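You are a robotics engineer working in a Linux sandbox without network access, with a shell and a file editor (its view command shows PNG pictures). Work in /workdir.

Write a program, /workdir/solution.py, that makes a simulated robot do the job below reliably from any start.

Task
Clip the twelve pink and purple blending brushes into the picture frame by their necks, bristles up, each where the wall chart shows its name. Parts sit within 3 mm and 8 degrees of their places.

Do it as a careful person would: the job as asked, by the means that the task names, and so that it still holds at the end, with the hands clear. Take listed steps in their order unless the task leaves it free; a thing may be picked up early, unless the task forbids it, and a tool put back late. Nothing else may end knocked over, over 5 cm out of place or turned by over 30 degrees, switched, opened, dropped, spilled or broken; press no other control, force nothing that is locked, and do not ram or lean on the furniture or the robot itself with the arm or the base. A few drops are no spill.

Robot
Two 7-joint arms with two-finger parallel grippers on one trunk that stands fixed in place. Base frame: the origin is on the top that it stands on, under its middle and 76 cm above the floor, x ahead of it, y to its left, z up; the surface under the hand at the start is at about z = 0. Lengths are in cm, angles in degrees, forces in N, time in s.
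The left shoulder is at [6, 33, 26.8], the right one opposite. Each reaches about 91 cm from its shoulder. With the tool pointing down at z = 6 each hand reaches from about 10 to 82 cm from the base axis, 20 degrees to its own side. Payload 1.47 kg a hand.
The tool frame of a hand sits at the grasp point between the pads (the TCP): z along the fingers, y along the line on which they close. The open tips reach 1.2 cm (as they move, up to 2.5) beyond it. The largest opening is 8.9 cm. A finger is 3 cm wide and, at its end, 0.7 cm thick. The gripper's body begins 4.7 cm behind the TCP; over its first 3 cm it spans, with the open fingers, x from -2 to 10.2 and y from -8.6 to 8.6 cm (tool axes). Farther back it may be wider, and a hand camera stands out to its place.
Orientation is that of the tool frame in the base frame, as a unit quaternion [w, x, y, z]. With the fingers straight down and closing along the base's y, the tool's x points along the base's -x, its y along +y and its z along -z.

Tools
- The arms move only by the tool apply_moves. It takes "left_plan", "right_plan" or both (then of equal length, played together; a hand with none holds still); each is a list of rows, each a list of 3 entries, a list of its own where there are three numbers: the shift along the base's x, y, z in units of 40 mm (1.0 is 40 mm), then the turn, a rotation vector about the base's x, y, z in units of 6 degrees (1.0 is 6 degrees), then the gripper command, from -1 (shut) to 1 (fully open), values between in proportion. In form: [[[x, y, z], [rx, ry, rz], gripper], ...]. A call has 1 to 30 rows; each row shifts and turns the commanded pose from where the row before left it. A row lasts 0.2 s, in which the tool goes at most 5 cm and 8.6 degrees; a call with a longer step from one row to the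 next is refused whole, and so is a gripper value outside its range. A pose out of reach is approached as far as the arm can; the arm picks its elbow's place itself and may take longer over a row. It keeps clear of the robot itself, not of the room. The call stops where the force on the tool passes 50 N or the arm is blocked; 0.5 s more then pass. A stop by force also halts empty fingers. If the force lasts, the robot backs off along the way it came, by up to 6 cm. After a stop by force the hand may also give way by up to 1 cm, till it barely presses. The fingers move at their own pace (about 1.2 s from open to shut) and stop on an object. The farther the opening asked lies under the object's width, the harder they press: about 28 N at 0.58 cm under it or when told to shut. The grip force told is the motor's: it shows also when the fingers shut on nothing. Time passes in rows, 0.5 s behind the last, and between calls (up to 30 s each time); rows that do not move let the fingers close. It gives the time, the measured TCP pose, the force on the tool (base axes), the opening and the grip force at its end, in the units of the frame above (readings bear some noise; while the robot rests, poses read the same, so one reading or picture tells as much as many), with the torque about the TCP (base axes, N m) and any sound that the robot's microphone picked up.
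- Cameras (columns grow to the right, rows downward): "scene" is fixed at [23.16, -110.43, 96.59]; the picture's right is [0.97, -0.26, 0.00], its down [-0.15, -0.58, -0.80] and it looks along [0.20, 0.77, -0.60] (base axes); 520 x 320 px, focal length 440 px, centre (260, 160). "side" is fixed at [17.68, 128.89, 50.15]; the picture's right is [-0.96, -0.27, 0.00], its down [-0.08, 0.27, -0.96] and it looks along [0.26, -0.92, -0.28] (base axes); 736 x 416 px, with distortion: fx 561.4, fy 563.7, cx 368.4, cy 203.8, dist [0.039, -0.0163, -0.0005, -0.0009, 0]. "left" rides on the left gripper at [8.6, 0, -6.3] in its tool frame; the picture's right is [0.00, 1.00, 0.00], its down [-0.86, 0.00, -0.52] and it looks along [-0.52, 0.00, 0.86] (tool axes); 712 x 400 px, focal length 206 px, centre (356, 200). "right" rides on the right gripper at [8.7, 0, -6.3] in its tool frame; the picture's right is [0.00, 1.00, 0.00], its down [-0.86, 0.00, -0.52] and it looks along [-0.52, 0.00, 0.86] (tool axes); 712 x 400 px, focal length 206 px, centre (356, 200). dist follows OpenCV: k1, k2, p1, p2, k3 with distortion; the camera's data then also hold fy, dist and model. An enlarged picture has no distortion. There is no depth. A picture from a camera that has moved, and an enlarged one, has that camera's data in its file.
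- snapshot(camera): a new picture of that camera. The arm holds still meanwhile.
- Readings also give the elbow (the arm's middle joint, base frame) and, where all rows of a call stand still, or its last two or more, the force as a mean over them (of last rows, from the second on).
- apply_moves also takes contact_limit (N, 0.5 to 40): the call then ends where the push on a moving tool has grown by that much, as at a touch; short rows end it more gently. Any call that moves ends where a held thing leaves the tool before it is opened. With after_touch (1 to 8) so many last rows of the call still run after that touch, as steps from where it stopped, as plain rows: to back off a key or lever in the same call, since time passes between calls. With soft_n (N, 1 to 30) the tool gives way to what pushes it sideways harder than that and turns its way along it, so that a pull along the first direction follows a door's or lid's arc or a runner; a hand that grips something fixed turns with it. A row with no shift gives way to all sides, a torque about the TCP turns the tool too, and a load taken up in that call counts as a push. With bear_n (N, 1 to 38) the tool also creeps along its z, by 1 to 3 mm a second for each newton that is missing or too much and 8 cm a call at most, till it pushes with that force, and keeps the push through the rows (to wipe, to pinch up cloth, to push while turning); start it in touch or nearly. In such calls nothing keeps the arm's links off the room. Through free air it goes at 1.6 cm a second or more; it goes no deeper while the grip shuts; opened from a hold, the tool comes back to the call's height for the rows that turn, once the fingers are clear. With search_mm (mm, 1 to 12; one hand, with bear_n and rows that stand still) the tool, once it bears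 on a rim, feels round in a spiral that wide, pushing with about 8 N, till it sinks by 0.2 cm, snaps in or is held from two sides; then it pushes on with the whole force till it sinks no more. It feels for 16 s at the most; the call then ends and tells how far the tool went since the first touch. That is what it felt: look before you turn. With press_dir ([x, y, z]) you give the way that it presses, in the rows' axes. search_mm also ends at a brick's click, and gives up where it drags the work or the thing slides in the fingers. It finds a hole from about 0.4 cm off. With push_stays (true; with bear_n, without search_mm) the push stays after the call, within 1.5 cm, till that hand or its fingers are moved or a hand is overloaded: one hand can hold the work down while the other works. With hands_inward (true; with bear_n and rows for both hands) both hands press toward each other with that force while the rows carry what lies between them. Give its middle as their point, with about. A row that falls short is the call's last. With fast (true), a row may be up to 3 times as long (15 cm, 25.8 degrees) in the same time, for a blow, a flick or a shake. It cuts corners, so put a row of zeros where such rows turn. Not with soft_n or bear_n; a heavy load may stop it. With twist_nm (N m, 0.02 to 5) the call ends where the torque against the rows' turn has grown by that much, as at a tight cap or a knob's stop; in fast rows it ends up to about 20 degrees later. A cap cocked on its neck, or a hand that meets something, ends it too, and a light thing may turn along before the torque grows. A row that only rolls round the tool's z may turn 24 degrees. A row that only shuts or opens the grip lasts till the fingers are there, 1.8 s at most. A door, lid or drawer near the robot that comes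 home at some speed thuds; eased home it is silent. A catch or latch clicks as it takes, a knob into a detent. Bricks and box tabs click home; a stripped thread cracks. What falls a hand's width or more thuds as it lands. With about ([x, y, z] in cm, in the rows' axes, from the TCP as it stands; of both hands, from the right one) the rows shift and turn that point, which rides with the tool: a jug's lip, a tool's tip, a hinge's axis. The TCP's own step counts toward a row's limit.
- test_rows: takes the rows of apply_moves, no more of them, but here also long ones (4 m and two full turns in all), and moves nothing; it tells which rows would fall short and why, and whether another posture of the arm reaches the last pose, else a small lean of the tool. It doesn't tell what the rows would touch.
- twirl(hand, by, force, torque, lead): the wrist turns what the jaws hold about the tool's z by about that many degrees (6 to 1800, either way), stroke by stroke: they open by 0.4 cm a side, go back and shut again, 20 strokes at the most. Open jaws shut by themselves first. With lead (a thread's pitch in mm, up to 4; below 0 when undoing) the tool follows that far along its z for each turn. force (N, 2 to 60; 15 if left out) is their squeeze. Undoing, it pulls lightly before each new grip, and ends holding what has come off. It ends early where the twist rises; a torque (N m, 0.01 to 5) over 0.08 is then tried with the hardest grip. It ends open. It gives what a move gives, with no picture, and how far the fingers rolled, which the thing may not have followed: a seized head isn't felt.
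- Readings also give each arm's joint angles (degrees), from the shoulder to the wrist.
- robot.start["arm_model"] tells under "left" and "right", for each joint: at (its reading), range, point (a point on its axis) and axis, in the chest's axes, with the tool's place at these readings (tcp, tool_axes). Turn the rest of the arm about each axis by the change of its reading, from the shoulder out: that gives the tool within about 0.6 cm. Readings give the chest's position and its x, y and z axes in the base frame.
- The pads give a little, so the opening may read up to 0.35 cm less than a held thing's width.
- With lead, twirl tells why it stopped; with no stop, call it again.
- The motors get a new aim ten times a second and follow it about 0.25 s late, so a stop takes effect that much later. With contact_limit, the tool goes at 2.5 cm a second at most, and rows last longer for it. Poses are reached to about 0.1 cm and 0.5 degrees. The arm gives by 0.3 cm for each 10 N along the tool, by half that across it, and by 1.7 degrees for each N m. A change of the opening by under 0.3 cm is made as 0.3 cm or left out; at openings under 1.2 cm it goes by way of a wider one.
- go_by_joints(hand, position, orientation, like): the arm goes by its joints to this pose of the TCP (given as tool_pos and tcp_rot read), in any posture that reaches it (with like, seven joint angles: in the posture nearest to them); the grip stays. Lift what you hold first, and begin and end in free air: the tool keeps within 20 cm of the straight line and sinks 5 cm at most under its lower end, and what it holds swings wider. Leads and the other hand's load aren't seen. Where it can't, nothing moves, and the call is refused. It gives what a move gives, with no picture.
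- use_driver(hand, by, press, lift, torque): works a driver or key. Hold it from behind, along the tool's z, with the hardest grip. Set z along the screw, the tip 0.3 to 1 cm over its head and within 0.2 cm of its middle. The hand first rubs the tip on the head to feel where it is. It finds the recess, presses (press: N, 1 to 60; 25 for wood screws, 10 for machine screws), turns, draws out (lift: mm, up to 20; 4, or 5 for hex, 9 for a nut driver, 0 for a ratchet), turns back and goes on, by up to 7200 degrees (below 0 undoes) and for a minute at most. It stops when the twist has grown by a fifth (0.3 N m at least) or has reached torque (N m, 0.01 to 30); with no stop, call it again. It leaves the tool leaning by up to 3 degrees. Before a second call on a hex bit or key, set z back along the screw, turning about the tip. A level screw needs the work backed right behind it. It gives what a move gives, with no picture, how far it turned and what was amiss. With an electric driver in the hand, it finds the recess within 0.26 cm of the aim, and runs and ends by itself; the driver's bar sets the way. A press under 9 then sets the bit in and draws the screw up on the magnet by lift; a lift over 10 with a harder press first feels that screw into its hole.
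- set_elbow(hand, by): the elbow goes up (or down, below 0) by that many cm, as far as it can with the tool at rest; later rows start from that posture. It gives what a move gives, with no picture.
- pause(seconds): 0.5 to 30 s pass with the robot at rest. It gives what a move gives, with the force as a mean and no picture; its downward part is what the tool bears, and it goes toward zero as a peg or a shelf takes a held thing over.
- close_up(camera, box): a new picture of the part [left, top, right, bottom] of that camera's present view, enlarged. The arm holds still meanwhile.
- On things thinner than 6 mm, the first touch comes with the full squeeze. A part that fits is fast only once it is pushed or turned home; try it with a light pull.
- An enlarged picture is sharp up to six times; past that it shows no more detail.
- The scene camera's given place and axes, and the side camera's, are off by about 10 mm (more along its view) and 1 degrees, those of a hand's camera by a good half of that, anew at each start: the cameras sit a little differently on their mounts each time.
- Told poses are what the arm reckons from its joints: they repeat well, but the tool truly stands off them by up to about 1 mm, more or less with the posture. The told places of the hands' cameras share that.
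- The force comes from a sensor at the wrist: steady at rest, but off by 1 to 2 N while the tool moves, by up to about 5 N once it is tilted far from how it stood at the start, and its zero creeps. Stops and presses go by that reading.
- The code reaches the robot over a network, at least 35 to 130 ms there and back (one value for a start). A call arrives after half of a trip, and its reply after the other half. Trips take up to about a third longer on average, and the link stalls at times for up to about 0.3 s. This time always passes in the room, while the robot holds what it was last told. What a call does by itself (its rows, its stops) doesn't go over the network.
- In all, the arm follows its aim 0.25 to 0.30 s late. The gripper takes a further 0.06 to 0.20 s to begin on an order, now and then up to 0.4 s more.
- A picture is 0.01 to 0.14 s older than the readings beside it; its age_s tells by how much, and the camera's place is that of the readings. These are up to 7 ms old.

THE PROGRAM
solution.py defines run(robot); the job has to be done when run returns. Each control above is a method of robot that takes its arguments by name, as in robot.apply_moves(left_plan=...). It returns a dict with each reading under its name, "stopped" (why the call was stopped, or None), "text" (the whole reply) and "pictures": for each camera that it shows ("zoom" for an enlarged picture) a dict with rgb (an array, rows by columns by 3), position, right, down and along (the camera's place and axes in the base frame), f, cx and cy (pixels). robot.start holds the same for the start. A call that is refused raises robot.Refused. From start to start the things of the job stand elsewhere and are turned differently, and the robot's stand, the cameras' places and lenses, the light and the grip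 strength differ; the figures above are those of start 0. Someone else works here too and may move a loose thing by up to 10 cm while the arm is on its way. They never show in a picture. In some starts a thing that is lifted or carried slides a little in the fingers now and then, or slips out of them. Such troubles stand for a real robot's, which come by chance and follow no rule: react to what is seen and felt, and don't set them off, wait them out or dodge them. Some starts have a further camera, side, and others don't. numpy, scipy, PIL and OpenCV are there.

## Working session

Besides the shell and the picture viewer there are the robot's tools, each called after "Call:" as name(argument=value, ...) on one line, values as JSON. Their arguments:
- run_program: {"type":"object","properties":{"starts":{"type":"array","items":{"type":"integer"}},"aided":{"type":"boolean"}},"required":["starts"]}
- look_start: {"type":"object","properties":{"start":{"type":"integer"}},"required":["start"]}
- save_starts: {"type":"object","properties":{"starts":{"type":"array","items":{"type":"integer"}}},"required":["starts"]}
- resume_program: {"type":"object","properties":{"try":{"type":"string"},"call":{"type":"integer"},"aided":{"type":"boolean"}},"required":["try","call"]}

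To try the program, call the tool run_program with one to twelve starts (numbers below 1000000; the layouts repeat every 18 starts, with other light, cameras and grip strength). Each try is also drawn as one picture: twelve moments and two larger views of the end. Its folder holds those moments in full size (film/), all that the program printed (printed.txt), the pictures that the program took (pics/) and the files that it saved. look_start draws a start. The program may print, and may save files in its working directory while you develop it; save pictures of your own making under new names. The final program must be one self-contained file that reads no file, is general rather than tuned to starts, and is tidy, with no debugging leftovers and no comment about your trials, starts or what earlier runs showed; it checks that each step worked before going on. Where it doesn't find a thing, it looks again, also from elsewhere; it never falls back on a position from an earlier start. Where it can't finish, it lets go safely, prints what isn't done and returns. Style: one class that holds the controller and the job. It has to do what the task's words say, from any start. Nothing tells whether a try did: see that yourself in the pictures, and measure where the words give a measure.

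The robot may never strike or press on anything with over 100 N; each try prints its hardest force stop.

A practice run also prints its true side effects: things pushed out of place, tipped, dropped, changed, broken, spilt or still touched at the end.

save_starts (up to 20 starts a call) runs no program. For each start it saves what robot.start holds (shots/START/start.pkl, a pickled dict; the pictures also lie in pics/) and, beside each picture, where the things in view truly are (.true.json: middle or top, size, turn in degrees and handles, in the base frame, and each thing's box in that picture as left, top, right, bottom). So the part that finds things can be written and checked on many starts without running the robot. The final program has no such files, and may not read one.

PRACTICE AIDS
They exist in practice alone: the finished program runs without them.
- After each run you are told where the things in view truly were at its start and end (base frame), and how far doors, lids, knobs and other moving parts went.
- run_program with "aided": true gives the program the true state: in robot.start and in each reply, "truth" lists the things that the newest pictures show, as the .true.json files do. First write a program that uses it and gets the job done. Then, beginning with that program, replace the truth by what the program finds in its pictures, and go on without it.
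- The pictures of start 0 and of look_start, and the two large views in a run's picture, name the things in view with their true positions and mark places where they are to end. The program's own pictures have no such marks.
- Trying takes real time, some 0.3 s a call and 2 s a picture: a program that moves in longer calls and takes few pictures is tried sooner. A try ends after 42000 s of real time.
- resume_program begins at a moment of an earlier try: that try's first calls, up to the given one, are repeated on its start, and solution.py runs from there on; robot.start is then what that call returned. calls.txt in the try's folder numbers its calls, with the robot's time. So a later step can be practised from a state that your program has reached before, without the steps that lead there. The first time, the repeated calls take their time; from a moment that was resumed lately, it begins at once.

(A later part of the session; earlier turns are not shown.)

```bash
cd /workdir; cat src/6_handling.py
```

```text
    # ---------------------------------------------------------------- taking and laying down

    def obstacles(self, brush):
        """Points of the other brushes, the frame and the clips near a brush."""
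        span = np.arange(-10, 10, 0.15)
        x, y, _ = to_local(self.frame, brush.pose[:3])
        frame = grid(x + span, y + span, 0.0).reshape(-1, 3)
        frame[:, 2] = rim_height(frame)
        for clip in self.clips:
            frame[(np.abs(frame[:, :2] - clip[:2] + [0, 0.1]) < [0.4, 1.0]).all(1), 2] = 1.0
        frame = frame[(np.abs(frame[:, :2]) < np.array(FRAME_INSIDE) / 2 + RIM_WIDTH).all(1)]
        others = [other.pose for other in without(self.brushes, brush)] + [self.seated_pose(k) for k in self.clipped]
        return np.vstack([to_base(self.frame, frame)] + [
            to_base(pose, SURFACE) for pose in others if np.linalg.norm(pose[:2] - brush.pose[:2]) < 18])

    def fingers_at(self, brush, grasp, obstacles):
        """For a grasp: the tool's pose, the opening, and the least room that this leaves beside a finger."""
        along, yaw, pitch = grasp
        middle = np.r_[to_base(brush.pose, [along, 0, 0]), brush.pose[3:5], 0]
        corner = turn([yaw, pitch, 0]) @ [1.5 * np.sign(pitch), 0, -FINGER_TIP]
        tips = TIP_HEIGHT - BRUSH_AXIS + OVER_RIM * (along > NECK and abs(brush.pose[5]) < 35)
        tool = compose(middle, np.r_[[0, 0, tips] - corner, yaw, pitch, 0])

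        def beside(points):
            x, y, z = to_local(tool, points).T
            near = (np.abs(x) < 1.65) & (z > -FINGER_TIP)
            return y[near], np.where(z[near] + FINGER_TIP > 1.3, 1.4, FINGER_THICKNESS)

        own, _ = beside(to_base(brush.pose, SURFACE))
        y, thickness = beside(obstacles)
        gaps = np.array([np.min((-y - thickness)[y <= 0], initial=9) + own.min(),
                         np.min((y - thickness)[y > 0], initial=9) - own.max()])
        low, high = np.array([own.min(), own.max()]) + np.clip(gaps / 2, 0.08, 0.45) * [-1, 1]
        return compose(tool, np.array([0, (low + high) / 2, 0, 0, 0, 0])), high - low, gaps.min() / 2

    def choose_grasp(self, hand, brush, grasps):
        """The handiest grasp in reach that is least like those that have failed on a brush as it lies, or None."""
        obstacles, options = self.obstacles(brush), []
        handy = 0 if 45 < -SIDE[hand] * brush.pose[5] < 135 else 180      # so that one pass turns it upright
        for grasp in grasps:
            tool, _, room = self.fingers_at(brush, grasp, obstacles)
            along, yaw, pitch = grasp
            cost = 0.1 * abs(along - GRIP) if grasp in CLIPPING_GRASPS else (
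                1 + 0.05 * abs(along) + 0.02 * abs(pitch) + 0.1 * (yaw != handy))
            cost += 2 * max(0.3 - room, 0) + 10 * (room < 0.1) + 20 * brush.failed.count(grasp)
            cost += sum(1 + (abs(pitch) == abs(failed[2])) for failed in brush.failed if abs(along - failed[0]) < 1.1)
            options.append((cost, grasp, tool))
        for margin, (_, grasp, tool) in product((1.5, 0), sorted(options, key=lambda option: option[0])):
            nearer = tool + np.r_[margin * unit(self.shoulder(hand) - tool[:2]), 0, 0, 0, 0]
            if self.reaches(hand, *self.route(hand, backed(tool, *VIEWING), CRUISE), tool, nearer):
                return grasp
        return None

    def look_closely(self, hand, brush):
        """Measures a brush, its neighbours and any clip by its neck from just above them."""
        view = self.close_up(hand, around(brush.pose, width=4))
        pose, quality = self.fit_level(view, brush.pose)
        require(quality > 0.25, 'the brush is no longer where it was')
        brush.pose = pose
        neck = to_local(self.frame, to_base(pose, [NECK, 0, 0]))
        distances = [np.linalg.norm(clip[:2] - neck[:2]) for clip in self.clips]
        if min(distances) < 3.5:
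            self.align_frame(view, int(np.argmin(distances)), 0.36)
        for other in without(self.brushes, brush):
            if np.linalg.norm(other.pose[:2] - pose[:2]) < 6:
                refined, quality = self.fit([view], other.pose, 0.15 * LEVEL)
                other.pose = refined if quality > 0.35 else other.pose

    def take(self, hand, brush, grasp):
        """Takes hold of a brush as it lies."""
        brush.failed.append(grasp)
        tool, self.grip[hand], _ = self.fingers_at(brush, grasp, self.obstacles(brush))
        require(self.travel(hand, backed(tool, *VIEWING)), 'the hand did not get above the brush')
        self.look_closely(hand, brush)
        self.unloaded[hand] = self.now[hand + '_force'][2]
        tool, opening, _ = self.fingers_at(brush, grasp, self.obstacles(brush))
        if abs(opening - self.grip[hand]) > 0.3:
            self.set_grip(hand, opening)
        self.move(hand, backed(tool, 4.5), backed(tool, 1.6))
        if not self.move(hand, backed(tool, -0.35 * brush.tumbled), stride=0.2, contact_limit=3):
            self.move(hand, backed(self.pose(hand), 0.1))
        elif self.pose(hand)[2] > tool[2] + 0.06:
            self.move(hand, tool, contact_limit=3)
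        if self.pose(hand)[2] > tool[2] + 0.25 + 0.1 * brush.tumbled or not 0.3 < self.set_grip(hand, 0) < 2.8:
            self.set_grip(hand, opening)
            self.move(hand, backed(tool, 4.5))
            raise RuntimeError('the fingers did not get the brush')
        self.brushes = without(self.brushes, brush)
        brush.origin = np.r_[brush.pose[:2], brush.pose[2] - BRUSH_AXIS, brush.pose[3], 0, 0]
        self.note_hold(hand, brush, grasp)

    def note_hold(self, hand, brush, grasp):
        """Notes how a brush sits in the fingers, which have drawn it into line and turned it flat or on edge."""
        brush.hand, brush.grasp, brush.held = hand, grasp, compose(invert(self.pose(hand)), brush.pose)
        brush.held[[1, 3]] = 0, grasp[1]
        if brush.tumbled and grasp[0] < NECK:
            between = np.interp(grasp[0] + np.linspace(-1.5, 1.5, 7), HANDLE[:, 0], HANDLE[:, 1:3].sum(1)).max()
            on_edge, roll = self.now[hand + '_opening'] < between - 0.05, brush.held[5]
            brush.held[5] = np.copysign(90, roll) if on_edge else 180 * (abs(roll) > 90)
        brush.pose, self.carried = compose(self.pose(hand), brush.held), brush

    def hangs(self, hand):
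        """Looks whether a brush that is carried by its handle has tipped head down, and notes how it then hangs."""
        brush, steps = self.carried, np.array([-1, 0, 1])
        if brush.tumbled or brush.grasp not in CLIPPING_GRASPS:
            return False
        view, pivot = self.close_up(hand, around(brush.pose, width=4)), np.array([brush.grasp[0], 0, 0])
        options = [self.scan([view], pose, varied(pose, np.arange(-0.9, 1, 0.15), 0.1 * steps, 0.25 * steps - 0.15,
                                                  steps, 2 * steps), ends=1.5)
                   for pose in (compose(brush.pose, about(pivot, [0, tip, 0])) for tip in (0, *range(12, 49, 6)))]
        pose, support = max(options, key=lambda option: option[1])
        if support > options[0][1] + 0.05:
            pose, quality = self.fit([view], pose, IN_FINGERS)
            if quality > self.fit([view], options[0][0], IN_FINGERS)[1] + 0.08:
                brush.pose, brush.held = pose, compose(invert(self.pose(hand)), pose)
        return brush.held[4] > 8

    def carrying_height(self, hand):
        """The height of the TCP at which no part of the carried brush hangs lower than that of a level one."""
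        return CARRY + max(self.pose(hand)[2] - to_base(self.carried.pose, SURFACE)[:, 2].min() - 2.8, 0)

    def lift(self, hand):
        """Lifts the carried brush. If the weight shows that the frame comes with it, sets it back and lets go."""
        start = self.pose(hand)
        if self.on_frame(self.carried.pose) and start[2] < 5.5:
            self.release_frame(OTHER[hand])       # a caught brush would lever the frame against that hand
            self.move(hand, raised(start, start[2] + 2), stride=0.7)
            if self.unloaded[hand] - self.call('pause', seconds=0.5)[hand + '_force'][2] > CAUGHT:
                self.move(hand, start, stride=0.3, contact_limit=8)
                self.let_go(hand)
                raise RuntimeError('the brush is caught on the frame')
        return self.rise(hand, CARRY)

    def let_go(self, hand):
        """Opens just wide enough to free the carried brush, and backs off."""
        brush, self.carried = self.carried, None
        brush.reading, brush.failed = None, []
        self.brushes.append(brush)
        self.set_grip(hand, max(self.now[hand + '_opening'] + 0.7, 1.8))
        self.move(hand, backed(self.pose(hand), 3.5), backed(self.pose(hand), *VIEWING), stride=2.0)

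    def free_spots(self, hand, side):
        """Poses for the carried brush on the bare table, the handiest first.

        With a side other than 0 they are in reach of the hand on that side, and if possible on that side of the frame.
        """
        spots = corners(np.arange(16, 62, 2), np.arange(-56, 57), [-90, -45, -20, 0, 20, 45, 90])
        middles, ways = spots[:, :1] + 1j * spots[:, 1:2], np.exp(1j * np.radians(spots[:, 2:]))
        lines = middles + ways * np.linspace(-6.5, 6.5, 7)
        lines = np.dstack([lines.real, lines.imag, np.zeros(lines.shape)])
        in_frame = to_local(self.frame, lines)[..., :2]
        room = np.min([self.pick(self.free, (lines - TABLE[0, 0])[..., 1::-1] / CELL),
                       (np.abs(in_frame) - np.array(FRAME_INSIDE) / 2).max(-1) - RIM_WIDTH,
                       *(off_line(other.pose, lines) - 1.2 for other in self.brushes)], (0, 2))
        grasps = middles + ways * [GRIP, self.carried.grasp[0]]
        reach = {name: np.abs(grasps - complex(*self.shoulder(name))) for name in SIDE}
        nearest = np.min([np.abs(grasps), *reach.values()], (0, 2))       # to the trunk and the shoulders
        cost = (np.linalg.norm(spots[:, :2] - self.carried.pose[:2], axis=1) + 0.05 * np.abs(spots[:, 2])
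                + 15 * np.maximum(3.2 - room, 0) + 5 * np.maximum(28 - nearest, 0)
                + 2 * np.maximum(reach[hand].max(1) - 58, 0) + 30 * (side * in_frame[:, 3, 1] < 3 * abs(side)))
        good = (room > 2.2) & (nearest > 22) & (reach[hand].max(1) < 68)
        if side:
            good &= reach['left' if side > 0 else 'right'][:, 0] < SPAN - 2
        chosen = []
        for x, y, yaw in spots[good][cost[good].argsort()]:
            if len(chosen) < 5 and all(np.hypot(x - other[0], y - other[1]) > 4 for other in chosen):
                chosen.append(np.array([x, y, 0, yaw, 0, 0]))
        return chosen

    def tool_over(self, spot):
        """The tool's pose that sets the carried brush down on a spot, as flat and upright as the hand can lean."""
        held = self.carried.held
        tool = compose(spot + [0, 0, 0, 0, 0, held[5] * (abs(held[5]) > 20)], invert(held))
        tool[4:] = np.clip(tool[4:], [-25, -20], [55, 20])
        tips = corners([-1.5, 1.5], [-1.7, 1.7], [-FINGER_TIP])
        return raised(tool, spot[2] + tool[2] - to_base(tool, np.r_[to_base(held, SURFACE), tips])[:, 2].min())

    def lay_down(self, hand, index):
        """Lays the carried brush on a free spot for the hand that is to clip it, or failing that wherever it can."""
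        side = self.side_of(index) * (abs(self.carried.held[5]) < 45)
        spots = self.free_spots(hand, side) + self.free_spots(hand, 0) + [self.carried.origin]
        if not self.lift(hand):
            return self.set_down_here()
        if self.hangs(hand):
            self.rise(hand, self.carrying_height(hand))
        for strict, spot in product((True, False), spots):
            tool = self.tool_over(spot)
            above, height = raised(tool, tool[2] + 3), self.carrying_height(hand)
            self.make_room(hand, spot)
            if strict and not self.reaches(hand, *self.route(hand, above, height), tool):
                continue
            if self.travel(hand, above, height):
                self.move(hand, raised(tool, tool[2] - 0.3), stride=0.3, contact_limit=4)
                if self.pose(hand)[2] < tool[2] + (0.45 if strict else 1.2):
                    return self.let_go(hand)
        return self.set_down_here()

    def set_down_here(self):
        """Lowers the carried brush until it touches something, and lets go of it."""
        hand = self.carried.hand
        self.move(hand, raised(self.pose(hand), FINGER_TIP), stride=0.3, contact_limit=4)
        self.let_go(hand)

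    def pass_over(self, giver):
        """Turns the carried brush by a quarter or a half turn, by passing it between hands that lean to each other."""
        taker, brush = OTHER[giver], self.carried
        along, yaw, _ = brush.grasp
        grasp = (along + 4.7 if along <= -3 else min(GRIP, along - 4.5), yaw, 0)
        lean = 90 if abs(brush.held[5]) > 135 else 50
        upright = {hand: np.array([MEETING[0], 16 * SIDE[hand], MEETING[1], 180, 0, 0]) for hand in SIDE}
        leaning = {hand: upright[hand] + np.array([0, -6, 0, 0, 0, lean]) * SIDE[hand] for hand in SIDE}
        require(self.lift(giver), 'the brush could not be lifted')
        self.release_frame(taker)
        self.grip[taker] = 4.5
        for hand in (taker, giver):
            self.make_room(hand, upright[hand] + [0, 14 * SIDE[hand], 0, 0, 0, 0])
            require(self.travel(hand, upright[hand]), 'the hands did not get to each other')
        try:
            require(self.move(giver, leaning[giver], backed(leaning[giver], -8)), 'the brush could not be held out')
            tool = backed(np.r_[to_base(brush.pose, [grasp[0], 0, 0]), leaning[taker][3:]], FINGER_TIP - 0.8)
            require(self.move(taker, backed(tool, 8), backed(tool, 3)) and self.move(taker, tool, contact_limit=4)
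                    and self.set_grip(taker, 0) > 0.3, 'the other hand did not get the brush')
            self.note_hold(taker, brush, grasp)
        finally:
            holder = brush.hand
            self.set_grip(OTHER[holder], 4.5)
            for hand in (OTHER[holder], holder):
                self.move(hand, backed(self.pose(hand), 6), upright[hand])

    # ---------------------------------------------------------------- holding the frame

    def hold_frame(self, hand, index):
        """Presses the rim down on this hand's side, in line with a clip, so that clipping won't shove the frame."""
        if self.holder == (hand, index // 6) and self.now[hand + '_force'][2] > 0.6 * HOLD_DOWN:
            return
        self.find_frame(hand)
        side = SIDE[hand]
        spot = compose(self.frame, np.array([self.clips[index][0], side * (FRAME_INSIDE[1] / 2 + 2.2),
                                             RIM - BACKING + FINGER_TIP, -90 * side, min(-12 * side, 0), 0]))
        self.grip[hand] = 0.0
        require(self.travel(hand, raised(spot, spot[2] + 1.5)), 'the hand did not get above the rim')
        self.holder = (hand, index // 6)
        self.move(hand, raised(spot, spot[2] - 1.2), stride=0.2, contact_limit=3)
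        require(abs(self.pose(hand)[2] - spot[2]) < 0.9, 'the rim was not felt')
        way = unit(np.r_[0.3 * unit(self.shoulder(hand) - spot[:2]), -1])       # the arm gives outward as it presses
        self.call('apply_moves', **{hand + '_plan': [self.row(hand)] * 4}, bear_n=HOLD_DOWN, push_stays=True,
                  press_dir=way.tolist())
        require(self.now[hand + '_force'][2] > 0.6 * HOLD_DOWN, 'the frame is not held')

    def release_frame(self, hand):
        if self.holder and self.holder[0] == hand:
            self.holder = None
            self.rise(hand, CRUISE)

    # ---------------------------------------------------------------- clipping

    def neck_error(self, index, pose):
        """How far a brush at this pose is from sitting in a clip: along, across, in height and in yaw."""
        clip = compose(self.frame, self.clips[index])
        neck = to_local(clip, to_base(pose, [NECK, 0, 0])) - [0, SEAT, BRUSH_AXIS]
        return np.r_[neck, wrap(pose[3] - clip[3])]

    def is_seated(self, index, pose, slack):
        along, across, _, yaw = self.neck_error(index, pose)
        return np.hypot(along, across) < slack and abs(yaw) < 15 * slack

    def at_clip(self, index, pose):
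        """Whether a brush at this pose has its neck under a clip's tongue, so that it must not be lifted."""
        along, across, height, yaw = self.neck_error(index, pose)
        return -1.2 < along < 3.5 and -1.6 < across < 0.6 and height < 0.6 and abs(yaw) < 40

    def tool_for_neck(self, index, across):
        """The tool's pose that has the carried brush's neck lowest at this place across a clip.

        Near the rim the brush is tilted, so that it and the fingertips just clear the slope.
        """
        brush, clip = self.carried, self.clips[index]
        outside = self.now[brush.hand + '_opening'] / 2 + FINGER_THICKNESS + 0.05
        tips = to_local(brush.held, corners([-1.5, 1.5], [-outside, -1, 1, outside], [-FINGER_TIP - 0.05]))
        points = np.r_[SURFACE[SURFACE[:, 2] < 0.3][::3], tips] - [NECK, 0, 0]
        neck, tilts = to_base(clip, [0, across, 0]), corners([0, -2, -4], np.arange(0, 5), np.arange(0, -21, -2))
        angles = tilts + [0.7 * clip[3], 0, 0]
        placed = points @ turn(angles).transpose(0, 2, 1) + neck
        heights = (rim_height(placed) - placed[..., 2]).max(1) + 0.04
        best = (heights + np.abs(tilts) @ [0.02, 0.02, 0.004]).argmin()
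        pose = compose(np.r_[neck[:2], heights[best], angles[best]], np.array([-NECK, 0, 0, 0, 0, 0]))
        return compose(compose(self.frame, pose), invert(brush.held))

    def sight(self, hand, index, brush):
        """Measures a brush and its clip in one picture, and shifts the frame with the clip. Gives how well it fits."""
        view = self.close_up(hand, around(brush.pose, width=4))
        if not self.align_frame(view, index, 0.24):
            self.release_frame(OTHER[hand])
            raise RuntimeError('the clip is not where it was')
        pose, quality = self.fit([view], brush.pose, LEVEL)
        if quality < 0.4:
            other, better = self.fit_level(view, brush.pose, 4.5)
            pose, quality = (other, better) if better > quality + 0.05 else (pose, quality)
        require(quality > 0.2, 'the brush does not sit as it should')
        along = to_local(pose, brush.pose[:3])[0]
        if brush is self.carried:
            # The fingers hide much of the handle, so a small shift along it is more likely an error of the fit.
            pose = compose(pose, np.array([along * (abs(along) < 0.5), 0, 0, 0, 0, 0]))
            brush.held = compose(invert(self.pose(hand)), pose)
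        brush.pose = pose
        require(abs(along) < 0.9, 'the brush has shifted along its length')
        return quality

    def feel_neck(self, hand, index):
        """Touches the top of the tongue with the neck, which tells how far the brush has tipped in the fingers."""
        brush, tool = self.carried, self.tool_for_neck(index, 0.25)
        height = tool[2] + ON_TONGUE
        require(self.move(hand, raised(tool, height + 1.8)), 'the hand did not get above the tongue')
        self.move(hand, raised(tool, height - 0.5), stride=0.15, contact_limit=2.5)
        tip = np.degrees((self.pose(hand)[2] - height) / (NECK - brush.grasp[0]))
        require(-4.5 < tip < 11, 'the brush has tipped too far in the fingers')
        brush.held = compose(brush.held, about(np.array([brush.grasp[0], 0, 0]), [0, max(tip, -1.5), 0]))

    def bring_to_clip(self, hand, index):
        """Carries the brush to its clip, and holds it just over the place before the mouth."""
        require(self.now[hand + '_opening'] > 1.6, 'the brush does not lie flat in the fingers')
        require(self.lift(hand), 'the brush could not be lifted')
        require(not self.hangs(hand), 'the brush has tipped in the fingers')
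        self.hold_frame(OTHER[hand], index)
        hover = self.tool_for_neck(index, MOUTH) + [0, -0.7, 3, 0, 0, 0]
        require(self.travel(hand, hover, CARRY), 'the hand did not get above the clip')
        require(not self.hangs(hand), 'the brush has tipped in the fingers')
        self.sight(hand, index, self.carried)
        self.feel_neck(hand, index)
        here, mouth = self.pose(hand), self.tool_for_neck(index, MOUTH)
        clear = max(here[2], mouth[2]) + 0.8
        require(self.move(hand, raised(here, clear), raised(mouth, clear), stride=1.0),
                'the hand did not get to the mouth of the clip')

    def across(self, index):
        """The place across a clip that the neck of the carried brush has reached."""
        return SEAT + self.neck_error(index, self.carried.pose)[1]

    def push_in(self, hand, index, lower=0.0):
        """Pushes the neck toward its seat, passing the lip this much lower than reckoned. False if it goes too hard."""
        stops = [stop for stop in (MOUTH, -1.45, -1.2, -0.8, -0.4) if stop > self.across(index) - 0.2] + [SEAT + 0.03]
        path = [backed(self.tool_for_neck(index, stop), np.interp(stop, [-1.4, -0.4], [-lower, 0])) for stop in stops]
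        self.move(hand, *path, stride=0.15, contact_limit=12)
        easy = not self.now['stopped'] and np.linalg.norm(self.now[hand + '_force'][:2]) < 11
        self.sight(hand, index, self.carried)
        return easy

    def pass_lip(self, hand, index):
        """Rests the brush before the mouth and pushes it in. If the neck catches on the lip, rests it more firmly."""
        for force in (2, 4, 6):
            mouth = self.tool_for_neck(index, MOUTH)
            self.move(hand, raised(mouth, mouth[2] + 0.25), stride=0.3, contact_limit=4)
            self.move(hand, raised(mouth, mouth[2] - 0.35), stride=0.1, contact_limit=force)
            lower = mouth[2] - self.pose(hand)[2]
            require(lower > -0.25, 'something is in the way before the clip')
            self.sight(hand, index, self.carried)
            self.push_in(hand, index, lower + 0.025 * force)
            if self.across(index) > UNDER_LIP:
                return
        self.move(hand, self.tool_for_neck(index, MOUTH), stride=0.3)
        raise RuntimeError('the neck does not go under the tongue')

    def seat(self, hand, index, at_clip):
        """Slides the neck of the carried brush under the tongue until it is seen to sit in its place, and lets go.

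        If that fails with the neck still clear of the clip, the brush stays in hand.
        """
        try:
            if at_clip:
                self.sight(hand, index, self.carried)
            if self.across(index) < UNDER_LIP:
                self.pass_lip(hand, index)
            for _ in range(5):
                if self.is_seated(index, self.carried.pose, 0.14) or not self.push_in(hand, index):
                    break
        finally:
            if self.carried and self.across(index) > MOUTH + 0.25:
                self.let_go(hand)

    def inspect(self, hand, index, slack):
        """Looks at a brush that has been let go in a clip. It counts as clipped only if it sits in its place."""
        brush = self.last_seen[index]
        brush.pose = np.r_[brush.pose[:2], BACKING + BRUSH_AXIS, brush.pose[3], 0, 0]
        self.clipped.discard(index)
        self.brushes = without(self.brushes, brush) + [brush]
        seen = self.sight(hand, index, brush) > 0.3
        require(seen and self.is_seated(index, brush.pose, slack), 'the brush does not sit in its place')
        self.brushes = without(self.brushes, brush)
        self.clipped.add(index)

    # ---------------------------------------------------------------- the job

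    def hand_at(self, place):
        """The hand on whose side of the frame's middle a place is."""
        return 'left' if to_local(self.frame, place[:3])[1] > 0 else 'right'

    def side_of(self, index):
        """The side whose hand has to fill a clip so that the other has room to hold the frame; 0 if either can."""
        y = self.clips[index][1] + (MOUTH + SEAT) / 2
        return int(np.sign(y)) if abs(y) > 5 else 0

    def advance(self, index, brush):
        """Clips a brush in if it lies handy for that, or else lays it so that it does."""
        nearer, at_clip = self.hand_at(brush.pose), self.at_clip(index, brush.pose)
        can_clip = {hand: SIDE[hand] != -self.side_of(index) and not brush.tumbled for hand in SIDE}
        within = {hand: np.linalg.norm(to_base(brush.pose, [GRIP, 0, 0])[:2] - self.shoulder(hand)) < SPAN
                  for hand in SIDE}
        grasps = OTHER_GRASPS if brush.tumbled else CLIPPING_GRASPS + (NUDGING_GRASPS if at_clip else OTHER_GRASPS)
        for hand in sorted((nearer, OTHER[nearer]), key=lambda hand: not (can_clip[hand] and within[hand])):
            if at_clip or (can_clip[hand] and hand == nearer and not self.on_frame(brush.pose)):
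                self.hold_frame(OTHER[hand], index)
            else:
                self.make_room(hand, brush.pose)
            grasp = self.choose_grasp(hand, brush, grasps)
            if grasp:
                break
        require(grasp, 'the brush is out of reach')
        self.take(hand, brush, grasp)
        if can_clip[hand] and (at_clip or grasp in CLIPPING_GRASPS):
            if not at_clip:
                self.bring_to_clip(hand, index)
            self.seat(hand, index, at_clip)
            self.inspect(hand, index, 0.26)
        else:
            if at_clip:
                out = turn(self.frame[3:]) @ [0, MOUTH - 0.5 - self.across(index), 0.4]
                self.move(hand, self.pose(hand) + np.r_[out, 0, 0, 0], stride=0.2, contact_limit=10)
            for _ in range(2):
                if abs(brush.held[5]) > 45 and brush.grasp[2] == 0:
                    self.pass_over(brush.hand)
            self.lay_down(brush.hand, index)

    def fill(self, index):
        """Works at one clip until its brush sits in it, or some attempts have gone by. True if nothing went wrong."""
        smooth, doubtful = True, False
        for _ in range(7):
            try:
                brush = self.find(index, doubtful)
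                if brush is None:
                    print(f'Clip {index + 1}: its brush was not found.')
                    break
                self.advance(index, brush)
                doubtful = abs(brush.pose[5]) > 20
            except (RuntimeError, self.robot.Refused) as trouble:
                print(f'Clip {index + 1}: {trouble}.')
                smooth, doubtful = False, True
            if self.carried:
                self.attempt('Laying the brush down', self.lay_down, self.carried.hand, index)
            if index in self.clipped:
                return smooth
        return False

    def check_all(self):
        """Looks closely at each of the clipped brushes once more."""
        hand = self.nearer_hand(self.frame)
        self.find_frame(hand)
        for index in sorted(self.clipped):
            pose = self.last_seen[index].pose = self.seated_pose(index)
            tool = compose(pose, np.array([GRIP, 0, FINGER_TIP - BRUSH_AXIS, 180, 0, 0]))
            self.make_room(hand, pose)
            require(self.travel(hand, backed(tool, *VIEWING)), 'the frame could not be looked over')
            self.attempt(f'Clip {index + 1}', self.inspect, hand, index, 0.3)

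    def do_job(self):
        """Fills each row from left to right, so that the room before each mouth is free, with few changes of hands."""
        self.prepare()
        rounds, hand = [0] * len(self.clips), 'left'

        def hand_for(index):
            brush = self.named(index)
            return self.hand_at(brush.pose) if brush else None

        def next_clips():
            rows = [[k for k in range(first, first + 6) if k not in self.clipped and rounds[k] < 3] for first in (0, 6)]
            return [row[0] for row in rows if row]

        while next_clips():
            index = min(next_clips(), key=lambda index: (rounds[index], hand_for(index) != hand))
            hand = hand_for(index)
            rounds[index] += 1
            if not self.fill(index) or not next_clips():
                self.attempt('Looking over the frame', self.check_all)

    def attempt(self, topic, step, *arguments, **options):
        """Takes a step, and tells what went wrong if it fails."""
        try:
            step(*arguments, **options)
        except (RuntimeError, self.robot.Refused) as trouble:
            print(f'{topic}: {trouble}.')

    def run(self):
        self.attempt('Stopped early', self.do_job)
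        if self.carried:
            self.attempt('Letting go', self.set_down_here)
        for hand in SIDE:
            self.attempt(f'The {hand} hand is not clear', self.park, hand)
        missing = [index + 1 for index in range(12) if index not in self.clipped]
        print(f'Not done: clips {missing}.' if missing else 'All twelve brushes are clipped in.')
```

```bash
cd /workdir; cat src/4_reading.py; cat src/dev_tail.py; cat lg.sh
```

```text
    # ---------------------------------------------------------------- chart and labels

    def printed_area(self, view):
        """Points on the rays through the corners of the largest printed area in a view."""
        pixels = np.dstack(np.indices(view.rgb.shape[:2])[::-1])
        rays = np.dstack([(pixels - view.centre) / view.f, np.ones(pixels.shape[:2])]) @ view.axes.T
        points = view.position + 25 * rays
        grey = cv2.GaussianBlur(view.rgb.min(-1).astype(np.float32), (0, 0), 0.8)
        ink = grey < 0.9 * cv2.morphologyEx(grey, cv2.MORPH_CLOSE, np.ones((9, 9), np.uint8))
        ink = (ink & self.visible(view, points, 0.3)).astype(np.uint8)
        lines = cv2.morphologyEx(ink, cv2.MORPH_OPEN, np.ones((1, 51), np.uint8))
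        ink[cv2.dilate(lines, np.ones((5, 25), np.uint8)) > 0] = 0
        for step, size in ((cv2.MORPH_CLOSE, 21), (cv2.MORPH_OPEN, 31)):
            ink = cv2.morphologyEx(ink, step, np.ones((size, size), np.uint8))
        count, _, stats, _ = cv2.connectedComponentsWithStats(ink)
        if count < 2:
            return None
        left, top, width, height, _ = stats[1 + stats[1:, 4].argmax()]
        low, high = np.clip([[left - 10, top - 10], [left + width + 10, top + height + 10]], 0, PICTURE - 1)
        return points[[low[1], high[1]], [low[0], high[0]]]

    @staticmethod
    def chart_cells(view):
        """Upright pictures of the chart's twelve cells in reading order; None unless all of them show."""
        image = np.ascontiguousarray(view.rgb[::-1, ::-1])
        grey = cv2.GaussianBlur(image.mean(-1).astype(np.float32), (0, 0), 0.7)
        shade = grey / np.maximum(cv2.morphologyEx(grey, cv2.MORPH_CLOSE, np.ones((7, 7), np.uint8)), 1)
        for level in (0.9, 0.93, 0.86, 0.95, 0.8):
            count, labels, stats, _ = cv2.connectedComponentsWithStats((shade > level).astype(np.uint8), None, 4)
            quads = []
            for k in np.flatnonzero((stats[:, 4] > 2500) & (stats[:, 3] > 1.4 * stats[:, 2])):
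                hull = cv2.convexHull(np.argwhere(labels == k)[:, ::-1].astype(np.float32))[:, 0]
                quad = hull[(hull @ np.array([[-1, 1, 1, -1], [-1, -1, 1, 1]])).argmax(0)]
                whole = (quad > 1).all() and (quad < PICTURE - 2).all()
                if k and whole and cv2.contourArea(quad) > 0.88 * cv2.contourArea(hull):
                    quads.append(quad)
            areas = np.array([cv2.contourArea(quad) for quad in quads])
            if len(quads) == 12 and areas.min() > 0.5 * areas.max():
                quads.sort(key=lambda quad: quad[:, 1].mean())
                quads = [q for row in (quads[:6], quads[6:]) for q in sorted(row, key=lambda quad: quad[:, 0].mean())]
                flat = np.float32([[3, 3], [157, 3], [157, 357], [3, 357]])
                return [cv2.warpPerspective(image, cv2.getPerspectiveTransform(quad, flat), (160, 360),
                                            flags=cv2.INTER_CUBIC).astype(np.float32) for quad in quads]
        return None

    @staticmethod
    def trimmed(ink):
        """One line of lettering, cut to its letters and scaled to a standard height."""
        rows = np.flatnonzero(ink.mean(1) > 0.35 * np.percentile(ink.mean(1), 80))
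        ink = ink[rows[0]:rows[-1] + 1]
        columns = np.flatnonzero(ink.max(0) > 0.5)
        if len(columns) < 2:
            return np.zeros((LETTER, LETTER), np.float32)
        ink = ink[:, columns[0]:columns[-1] + 1]
        return cv2.resize(ink, (max(round(ink.shape[1] * LETTER / len(ink)), 1), LETTER), interpolation=cv2.INTER_AREA)

    def name_in(self, cell):
        """The name in a cell of the chart, set in one line."""
        white = np.median(np.r_[cell[20:220, 15:40], cell[20:220, 120:145]], (0, 1))
        dark = 1 - (cell / white).max(-1)[238:355, 4:156]
        ink = np.clip(dark / np.percentile(dark, 97), 0, 1)
        bands = np.flatnonzero(np.diff(np.r_[0, (ink[:, 6:-6] > 0.6).sum(1) > 5, 0])).reshape(-1, 2)
        parts = []
        for top, bottom in bands[bands[:, 1] - bands[:, 0] > 10]:
            parts += [self.trimmed(ink[top:bottom]), np.zeros((LETTER, LETTER // 2), np.float32)]
        return np.hstack(parts[:-1]) if parts else None

    def lettering(self, view, pose):
        """The band along a brush's handle that has the most upright strokes, which is its label's lettering."""
        along, across = np.meshgrid(np.arange(-7.4, 0.4, 0.02), np.arange(0.7, -0.71, -0.02))
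        width, thickness, middle = (np.interp(along, HANDLE[:, 0], HANDLE[:, k]) for k in (1, 2, 3))
        height = middle + thickness * np.sqrt(np.maximum(1 - (across / (width + 1e-6)) ** 2, 0))
        image = cv2.GaussianBlur(self.sample(view, to_base(pose, np.dstack([along, across, height]))), (0, 0), 0.6)
        ink = cv2.morphologyEx(image, cv2.MORPH_TOPHAT, np.ones((1, 25), np.uint8)).min(-1) * (np.abs(across) < width)
        rows, columns = np.indices(ink.shape)
        options = [self.pick(ink, np.dstack([columns, rows + lean * (columns - 170)]))
                   for lean in np.arange(-0.07, 0.071, 0.01)]
        strokes = np.array([np.sqrt(np.abs(np.diff(option)) + 0.5).mean(1) for option in options])
        sums = np.cumsum(strokes, 1)
        merits = [(2 * (sums[:, 3 + size:-3] - sums[:, 3:-3 - size]) - (sums[:, 6 + size:] - sums[:, :-6 - size])
                   - (size - 6) * np.percentile(strokes, 20)) / np.sqrt(size) for size in range(18, 27)]
        size = int(np.argmax([merit.max() for merit in merits]))
        option, top = np.unravel_index(merits[size].argmax(), merits[size].shape)
        band = options[option][top + 4:top + 22 + size]
        return cv2.resize(band, (round(band.shape[1] * LETTER / len(band)), LETTER), interpolation=cv2.INTER_AREA)

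    @staticmethod
    def likeness(label, name):
        """How well a name shows in a line of lettering, up to 1, with the widths of its letters left free."""
        def columns(line):
            line = cv2.GaussianBlur(np.pad(line, ((0, 0), (6, 6))), (0, 0), 1.0)
            patches = np.vstack([line[:, k:k + line.shape[1] - 8] for k in range(0, 9, 2)]).T
            patches = patches - patches.mean(1, keepdims=True)
            size = np.linalg.norm(patches, axis=1, keepdims=True)
            return patches / np.hypot(size, 0.1 * np.percentile(size, 80) + 1e-6)

        alike = columns(name) @ columns(label).T
        straight, stayed = np.zeros(alike.shape[1]), np.zeros(alike.shape[1])
        for row in alike:
            before = np.r_[-1e3, -1e3, np.maximum(straight, stayed)]
            straight, stayed = row + np.maximum(before[1:-1], before[:-2] - 0.4), row + straight - 0.4
        return straight.max() / len(alike)

    # ---------------------------------------------------------------- frame and table

    def top_view(self, views):
        """A map of the table, each point taken from the view that sees it most steeply, as shares of its white."""
        image, steepest = np.zeros(TABLE.shape, np.float32), np.zeros(TABLE.shape[:2])
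        for view in views:
            steep = -unit(TABLE - view.position)[..., 2] * self.visible(view, TABLE, 0.4)
            colours = self.sample(view, TABLE)
            seen = colours[steep > 0.6]
            white = np.median(seen[seen.sum(1) >= np.percentile(seen.sum(1), 50)], 0)
            take = steep > np.maximum(steepest, 0.5)
            image[take], steepest[take] = colours[take] / white, steep[take]
        return image

    def frame_in(self, view):
        """The rough pose of the frame's inside, a light rectangle ringed by black, in a view from high up."""
        top = self.top_view([view]).max(-1)
        light = np.where(top > 0, np.clip(6 * top - 2.7, -1, 1), 0).astype(np.float32)
        depths = np.array([-0.7, -0.4, -0.15, 0.15, 0.4, 0.7])
        best = (-np.inf, None)
        for yaw in range(-44, 45, 2):
            cells = np.round(frame_edge(depths) @ turn([yaw, 0, 0]).T / CELL).astype(int) + 110
            kernel = np.zeros((221, 221), np.float32)
            np.add.at(kernel, (cells[..., 0], cells[..., 1]), -np.sign(depths)[:, None])
            score = cv2.filter2D(light, -1, kernel, borderType=cv2.BORDER_CONSTANT)
            if score.max() > best[0]:
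                x, y, _ = TABLE[np.unravel_index(score.argmax(), score.shape)]
                best = (score.max(), np.array([x, y, BACKING, yaw, 0, 0]))
        return best[1]

    def fit_frame(self, view, frame):
        """Draws the frame's inner edge to where a view first turns dark. None if it doesn't lie there."""
        image = np.log(view.rgb.max(-1).astype(np.float32) + 12)
        edge, beyond = frame_edge([0, 1])
        normals, depths = beyond - edge, np.linspace(-1.5, 1.5, 121)
        rows = np.c_[normals[:, :2], np.radians(np.cross(edge, normals)[:, 2])]
        for reach in (1.2, 0.6, 0.4):
            lines = to_base(frame, edge[:, None] + normals[:, None] * depths[:, None])
            drop = cv2.filter2D(self.pick(image, self.project(view, lines)), -1, np.sign(np.r_[6:-7:-1])[None] / 6)
            crest = (drop >= np.roll(drop, 1, 1)) & (drop >= np.roll(drop, -1, 1))
            crest &= (drop > 0.3) & (np.abs(depths) < reach)
            clear = crest.any(1) & self.visible(view, lines[:, ::30], 0.4).all(1)
            if min(clear[:100].sum(), clear[100:200].sum()) < 15:
                return None
            offsets = depths[crest.argmax(1)][clear]
            x, y, yaw = least_squares(lambda change: np.r_[rows[clear] @ change - offsets, 0.1 * change], np.zeros(3),
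                                      loss='cauchy', f_scale=reach / 4).x
            frame = compose(frame, np.array([x, y, 0, yaw, 0, 0]))
        return frame if np.median(np.abs(offsets)) < 0.2 else None

    def room_in(self, top):
        """A map of how far each point of the table is from what wasn't seen, or lies on it and is no loose brush."""
        tints = self.tints(200 * top, 1.0)
        slope = np.linalg.norm(np.dstack(np.gradient(tints, axis=(0, 1))), axis=-1)
        bare = (slope < 0.04) & (top.min(-1) > 0.55) & (np.ptp(top, axis=-1) < 0.15)
        for brush in self.brushes:
            bare |= off_line(brush.pose, TABLE) < 2.4
        bare[[0, -1]] = bare[:, [0, -1]] = False
        return cv2.distanceTransform(bare.astype(np.uint8), cv2.DIST_L2, 5) * CELL

    def floor_at(self, place):
        """The height of what a brush lies on at this place."""
        inside = self.frame is not None and (
            np.abs(to_local(self.frame, place)[:2]) < np.array(FRAME_INSIDE) / 2).all()
        return BACKING if inside else 0.0

    def on_frame(self, pose):
        return (np.abs(to_local(self.frame, np.r_[pose[:2], 0])[:2]) < np.array(FRAME_INSIDE) / 2 + RIM_WIDTH).all()

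    def clip_near(self, view, pose, radius):
        """The pose of the clip that a view shows near this one, and the share of its edges that show."""
        normals = unit(np.cross(CLIP_DIRECTIONS, CLIP_POINTS - to_local(pose, view.position)))
        for reach, step, yaws in ((radius, 0.06, [0]), (0.08, 0.02, np.arange(-4, 4.1, 0.5))):
            span = np.arange(-reach, reach + step / 2, step)
            poses = pose + np.array(list(product(span, span, [0], yaws, [0], [0])))
            scores = self.edge_support(view, poses, CLIP_POINTS, normals, len(yaws) == 1).mean(1)
            pose = poses[scores.argmax()]
        return pose, scores.max()

    def align_frame(self, view, index, least):
        """Shifts the frame to where a view shows one of its clips. False if less than this share of the clip shows."""
        expected = compose(self.frame, self.clips[index])
        clip, share = self.clip_near(view, expected, 1.2)
        if share > least:
            self.frame[:2] += clip[:2] - expected[:2]
        return share > least

    def clips_in(self, view, x):
        """The poses, in the frame's axes, of the clips that a view shows in a row about x, from left to right."""
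        found = [self.clip_near(view, compose(self.frame, np.array([x, y, 0, 0, 0, 0])), 1.2) for y in range(-11, 12)]
        clips = []
        for pose, score in sorted(found, key=lambda clip: -clip[1]):
            clip = compose(invert(self.frame), pose)
            if score > 0.4 and all(abs(clip[1] - other[1]) > 2.5 for other in clips):
                clips.append(clip)
        return sorted(clips, key=lambda clip: -clip[1])


import pickle, time, traceback, sys, os
np.set_printoptions(suppress=True, precision=2, linewidth=220)
T0 = time.time(); cv2.setNumThreads(1)
LOG = open('log.txt', 'w')
def log(*a):
    print(*a, file=LOG, flush=True)

class Dev(BrushRack):
    def __init__(s, robot):
        super().__init__(robot); s.views = []; s.true = None; s.n = 0
    def call(s, name, **kw):
        s.n += 1; q0 = s.now.get(kw.get('hand', 'left') + '_joint angles')
        r = super().call(name, **kw) if not s.carried else s.call2(name, kw)
        if r.get('truth') is not None: s.true = r['truth']
        if r['stopped'] and ('as much as was asked' not in str(r['stopped']) or kw.get('contact_limit', 0) > 5): log('   STOP', s.now['clock'], name, str(r['stopped'])[:260])
        if name == 'go_by_joints': log('   BY JOINTS', kw['hand'], np.round(kw['position'], 1), np.round(s.now[kw['hand'] + '_joint angles']))
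        if name == 'set_elbow': log('   ELBOW', s.now['clock'], kw['hand'], np.round(q0), np.round(s.now[kw['hand'] + '_joint angles']))
        for k in r:
            if 'sound' in k and r[k]: log('   SOUND', s.now['clock'], r[k])
        return r
    def call2(s, name, kw):
        try: return super().call(name, **kw)
        except RuntimeError:
            log('   SLIP', s.now['clock'], s.now['stopped'], s.pose('left'), s.pose('right')); raise
    def view_of(s, hand, picture):
        v = super().view_of(hand, picture)
        f = sys._getframe(2); v.tag = f.f_code.co_name + '<' + f.f_back.f_code.co_name
        v.hand = hand; v.truth = s.true; v.clock = s.now['clock']; v.k = len(s.views); v.joints = s.now[hand + '_joint angles']
        v.carried = None if s.carried is None else {k: np.copy(x) for k, x in vars(s.carried).items() if isinstance(x, np.ndarray)}
        v.frame = np.copy(s.frame)
        s.views.append(v)
        if len(s.views) > 12: s.views[-12].edges = None
        if s.free is not None:
            for o in s.views[:-12]:
                if o.rgb.ndim == 3: o.rgb = cv2.imencode('.png', o.rgb)[1]
        return v
    def reaches(s, hand, *poses):
        t = s.robot.test_rows(**{hand + '_plan': s.rows(hand, poses, 25, 45)})['text']
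        if 'fall short' in t and sys._getframe(1).f_code.co_name != 'choose_grasp': log('   SHORT', sys._getframe(1).f_code.co_name, hand, s.pose(hand).round(), poses[-1].round(), t[:200].replace('\n', ' '))
        return 'fall short' not in t
    def move(s, hand, *poses, **o):
        r = super().move(hand, *poses, **o)
        if not r and not s.now['stopped'] and sys._getframe(2).f_code.co_name != 'release_frame': log('   MISS', sys._getframe(1).f_code.co_name, hand, poses[-1].round(1), s.pose(hand).round(1), np.round(s.now[hand + '_joint angles']), s.now['text'][:150].replace('\n', ' '))
        return r
    def tb(s):
        return np.array([(*t['centre'], t['yaw'], t['tilt']) for t in s.true or [] if t['name'] == 'blending brush']).reshape(-1, 5)
    def dump(s):
        out = []
        for v in s.views:
            d = dict(vars(v)); d['edges'] = None; d['rgb'] = cv2.imencode('.png', v.rgb)[1] if v.rgb.ndim == 3 else v.rgb; out.append(d)
        plain = lambda L: [vars(b) for b in L]
        pickle.dump(dict(views=out, mount=s.mount, names=s.names, frame=s.frame, clips=s.clips, free=s.free,
                         brushes=plain(s.brushes)), open('dev.pkl', 'wb'))

    def sight(s, hand, index, brush):
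        f0 = s.frame.copy()
        q = super().sight(hand, index, brush)
        log('      sight', s.neck_error(index, brush.pose), 'frame+', (s.frame - f0)[:2], 'held', brush.held, 'op', s.now[hand + '_opening'], 'F', s.now[hand + '_force'], 'Fh', s.now[OTHER[hand] + '_force'], 'q', np.round(s.q, 2))
        s.err(brush.pose); return q
    def hangs(s, hand):
        r = super().hangs(hand); t = s.tb()
        tilt = t[np.linalg.norm(t[:, :3] - s.carried.pose[:3], axis=1).argmin(), 4] if len(t) else 0
        if r or tilt > abs(s.carried.pose[5]) + 3: log('      HANGS', r, f'v{len(s.views) - 1}', 'held', s.carried.held, 'true tilt', tilt)
        return r
    def find_row(s, hand, *a):
        m = s.mount[hand].copy(); n = len(s.views); r = super().find_row(hand, *a)
        log('   ROW', hand, 'mount+', s.mount[hand][:3] - m[:3], 'views', len(s.views) - n); return r
    def clip_near(s, *a):
        r = super().clip_near(*a); s.q = [r[1], 0]; return r
    def advance(s, index, brush):
        if getattr(s, 'troubles', 0) >= getattr(s, 'patience', 25): raise KeyError('too many troubles')
        try: super().advance(index, brush)
        except RuntimeError as e:
            s.troubles = getattr(s, 'troubles', 0) + 1; log(f"  {s.now['clock']:.0f}s v{len(s.views)-1} TROUBLE {e}"); raise
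    def fill(s, index):
        r = super().fill(index)
        log(f"{s.now['clock']:.0f}s [{time.time() - T0:.0f}] v{len(s.views) - 1} FILL {index} {index in s.clipped} frame", s.frame)
        return r
    def let_go(s, hand):
        log('      let go', hand, s.carried.pose, np.round(s.now[hand + '_joint angles'])); super().let_go(hand)
    def note_hold(s, hand, brush, grasp):
        super().note_hold(hand, brush, grasp)
        if brush.tumbled: log('      hold', hand, grasp, 'held', brush.held, 'op', s.now[hand + '_opening'])
    def examine(s, place, points, height, radius):
        r = super().examine(place, points, height, radius)
        log(f"    {s.now['clock']:.0f}s v{len(s.views)-1} examine", place[:2], radius, [(b.pose.round(1).tolist(), round(float(b.quality), 2)) for b in r if radius < 5 or not s.lies_flat(b.pose) and b.quality > 0.4])
        if radius < 5:
            for b in r: s.err(b.pose, 'exam')
        return r
    def fit(s, *a):
        r = super().fit(*a); s.q = [getattr(s, 'q', [0])[0], r[1]]; return r
    def push_in(s, hand, index, lower=0.0):
        log('      push', round(lower, 2), 'F', s.now[hand + '_force']); return super().push_in(hand, index, lower)
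    def feel_neck(s, hand, index):
        h = s.carried.held.copy()
        try: super().feel_neck(hand, index)
        finally:
            if s.carried: log('      tip', (s.carried.held - h)[4].round(2), 'F', s.now[hand + '_force'], 'tool', s.pose(hand), 'q', np.round(s.now[hand + '_joint angles']))
    def err(s, pose, tag=''):
        t = s.tb()
        if len(t):
            c = to_base(pose, [0, 0, 0.62]); k = np.linalg.norm(t[:, :3] - c, axis=1).argmin()
            log('         true', tag, t[k], 'seen-true', np.r_[c - t[k, :3], wrap(pose[3] - t[k, 3])])
    def take(s, hand, brush, *g):
        try: super().take(hand, brush, *g)
        except RuntimeError: log('      failed take', hand, g, brush.pose, s.pose(hand)); raise
        log(f"   {s.now['clock']:.0f}s v{len(s.views)-1} take", hand, brush.pose, brush.grasp, 'op', s.now[hand + '_opening'], 'q', np.round(s.q[1], 2)); s.err(brush.pose, 'take')

def traced(name):
    f = getattr(BrushRack, name)
    def g(s, *a, **k):
        def short(x):
            if isinstance(x, SimpleNamespace): return f'v{x.k}' if hasattr(x, 'k') else 'B' + str(getattr(x, 'pose', ''))
            if isinstance(x, (list, tuple)): return '[' + ','.join(short(y) for y in x[:7]) + ']'
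            if isinstance(x, np.ndarray) and x.size > 20: return 'A'
            if isinstance(x, (float, np.floating)): return f'{x:.2f}'
            return str(x)
        s.depth = getattr(s, 'depth', 0) + 1
        try: r = getattr(super(Dev, s), name)(*a, **k)
        except Exception as e:
            log(' ' * s.depth + f"{s.now['clock']:.0f}s v{len(s.views) - 1} {name} FAILED {e}"); raise
        finally: s.depth -= 1
        log(' ' * s.depth + f"{s.now['clock']:.0f}s [{time.time() - T0:.0f}] v{len(s.views) - 1} {name}({', '.join(short(x) for x in a)}) -> {short(r)}")
        return r
    setattr(Dev, name, g)
for n in TRACE: traced(n)

def run(robot):
    d = Dev(robot); t = time.time()
    try:
        d.run()
    except Exception:
        traceback.print_exc(file=sys.stdout); log(traceback.format_exc())
    finally:
        log('mount', d.mount, 'frame', d.frame)
        if d.clips: log('clips', np.array([compose(d.frame, c) for c in d.clips])[:, [0, 1, 3]].ravel())
        for b in d.brushes: log('loose', b.pose, round(b.quality, 2), None if b.reading is None else (int(b.reading.argmax()), np.sort(b.reading)[-2:]))
        print('real', round(time.time() - t), 'clock', d.now['clock'], 'views', len(d.views), 'calls', d.n)
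        d.dump()
#!/bin/bash
# lg.sh RUN from to : condensed log
grep -v "^ *true\|sight\|push \|tip \|SOUND" runs/$1/log.txt | sed -n "$2,$3p" | sed 's/  */ /g; s/\[ /[/g; s/ \]/]/g' | cut -c1-${4:-190}
```

Call:
resume_program(try="036_start162", call=60, aided=true)

```text
start 162: the program crashed; ended at 78 s after 11 calls; force stops 0; side effects: none; picture: runs/037_start162/film.png
truly, at the start (base frame, cm): blending brush middle [37.4, 35.5, 1.2], turned -1.0 degrees; blending brush middle [37.8, 31.9, 1.2], turned 8.0 degrees; blending brush middle [36.6, 27.6, 1.2], turned -11.0 degrees; blending brush middle [32.5, -17.9, 1.2], turned 9.0 degrees; blending brush middle [33.7, -21.0, 1.2], turned -5.0 degrees; blending brush middle [32.8, -24.4, 1.2], turned -1.0 degrees; blending brush middle [20.8, 33.1, 1.2], turned -66.0 degrees; blending brush middle [19.6, -24.1, 1.2], turned -77.0 degrees; blending brush middle [32.6, -27.3, 1.2], turned 1.0 degrees; blending brush middle [32.9, -30.3, 1.2], turned 5.0 degrees; blending brush middle [37.8, -38.5, 1.2], turned 14.0 degrees; blending brush middle [32.2, -32.9, 1.2], turned 4.0 degrees; sixth lower clip tongue middle [40.4, -5.7, 1.6], turned to -0.0 degrees (shut 0.0, open 28.0); fifth lower clip tongue middle [40.7, -2.1, 1.6], turned to -0.0 degrees (shut 0.0, open 28.0); fourth lower clip tongue middle [40.6, 1.6, 1.6], turned to -0.0 degrees (shut 0.0, open 28.0); third lower clip tongue middle [40.5, 5.5, 1.6], turned to -0.0 degrees (shut 0.0, open 28.0)
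truly, at the end (base frame, cm): blending brush middle [37.4, 35.5, 1.2], turned -1.0 degrees; blending brush middle [37.8, 31.9, 1.2], turned 8.0 degrees; blending brush middle [36.6, 27.6, 1.2], turned -11.0 degrees; blending brush middle [32.5, -17.9, 1.2], turned 9.0 degrees; blending brush middle [33.7, -21.0, 1.2], turned -5.0 degrees; blending brush middle [32.8, -24.4, 1.2], turned -1.0 degrees; blending brush middle [20.8, 33.1, 1.2], turned -66.0 degrees; blending brush middle [19.6, -24.1, 1.2], turned -77.0 degrees; blending brush middle [32.6, -27.3, 1.2], turned 1.0 degrees; blending brush middle [32.9, -30.3, 1.2], turned 5.0 degrees; blending brush middle [37.8, -38.5, 1.2], turned 14.0 degrees; blending brush middle [32.2, -32.9, 1.2], turned 4.0 degrees; ornate picture frame middle [46.1, 4.0, 0.9], turned -90.0 degrees; third upper clip tongue middle [55.8, 5.5, 1.6], turned to -0.0 degrees (shut 0.0, open 28.0); fourth upper clip tongue middle [55.8, 0.8, 1.6], turned to -0.0 degrees (shut 0.0, open 28.0); third lower clip tongue middle [40.5, 5.5, 1.6], turned to -0.0 degrees (shut 0.0, open 28.0)
truly, parts that move: sixth lower clip tongue turns from 0 (shut) to 28 (open) degrees: -0 at the start, -0 to -0 on the way, -0 at the end; fifth lower clip tongue turns from 0 (shut) to 28 (open) degrees: -0 at the start, -0 to -0 on the way, -0 at the end; fourth lower clip tongue turns from 0 (shut) to 28 (open) degrees: -0 at the start, -0 to -0 on the way, -0 at the end; third lower clip tongue turns from 0 (shut) to 28 (open) degrees: -0 at the start, -0 to -0 on the way, -0 at the end; loose clip tongue turns from 0 (shut) to 28 (open) degrees: -0 at the start, -0 to -0 on the way, -0 at the end; loose clip tongue turns from 0 (shut) to 28 (open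) degrees: -0 at the start, -0 to -0 on the way, -0 at the end; loose clip tongue turns from 0 (shut) to 28 (open) degrees: -0 at the start, -0 to -0 on the way, -0 at the end; first lower clip tongue turns from 0 (shut) to 28 (open) degrees: -0 at the start, -0 to -0 on the way, -0 at the end
0 [7.8, 13.8] [-11.5, 11.5] 430 191.0 0.58 [0.31 0.31 0.36 0.37 0.43 0.48]
1 [7.8, 13.8] [-11.5, 11.5] 430 191.0 0.58 [0.32 0.3  0.38 0.42 0.48 0.49]
2 [9, 12.6] [-11.5, 0] 731 224.0 0.75 [0.44 0.51 0.54]
3 [9, 12.6] [0, 11.5] 861 232.0 0.84 [0.34 0.31 0.23]
4 [9, 12.6] [8.5, 12] 1559 203.0 0.57 [0.59]
5 [9, 12.6] [4, 7.5] 1475 248.0 0.82 [0.56]
6 [9, 12.6] [-12, -8.5] 1180 216.0 0.67 [0.46]
7 [0, 12.6] [0, 11.5] 516 205.0 0.67 [0.3  0.27 0.18]
8 [7.8, 13.8] [-11.5, 11.5] 380 227.0 0.81 [0.21 0.22 0.17 0.17 0.33 0.28]
9 [7.8, 13.8] [-5, 5] 787 254.0 0.97 [0.24 0.23]
probe only
```

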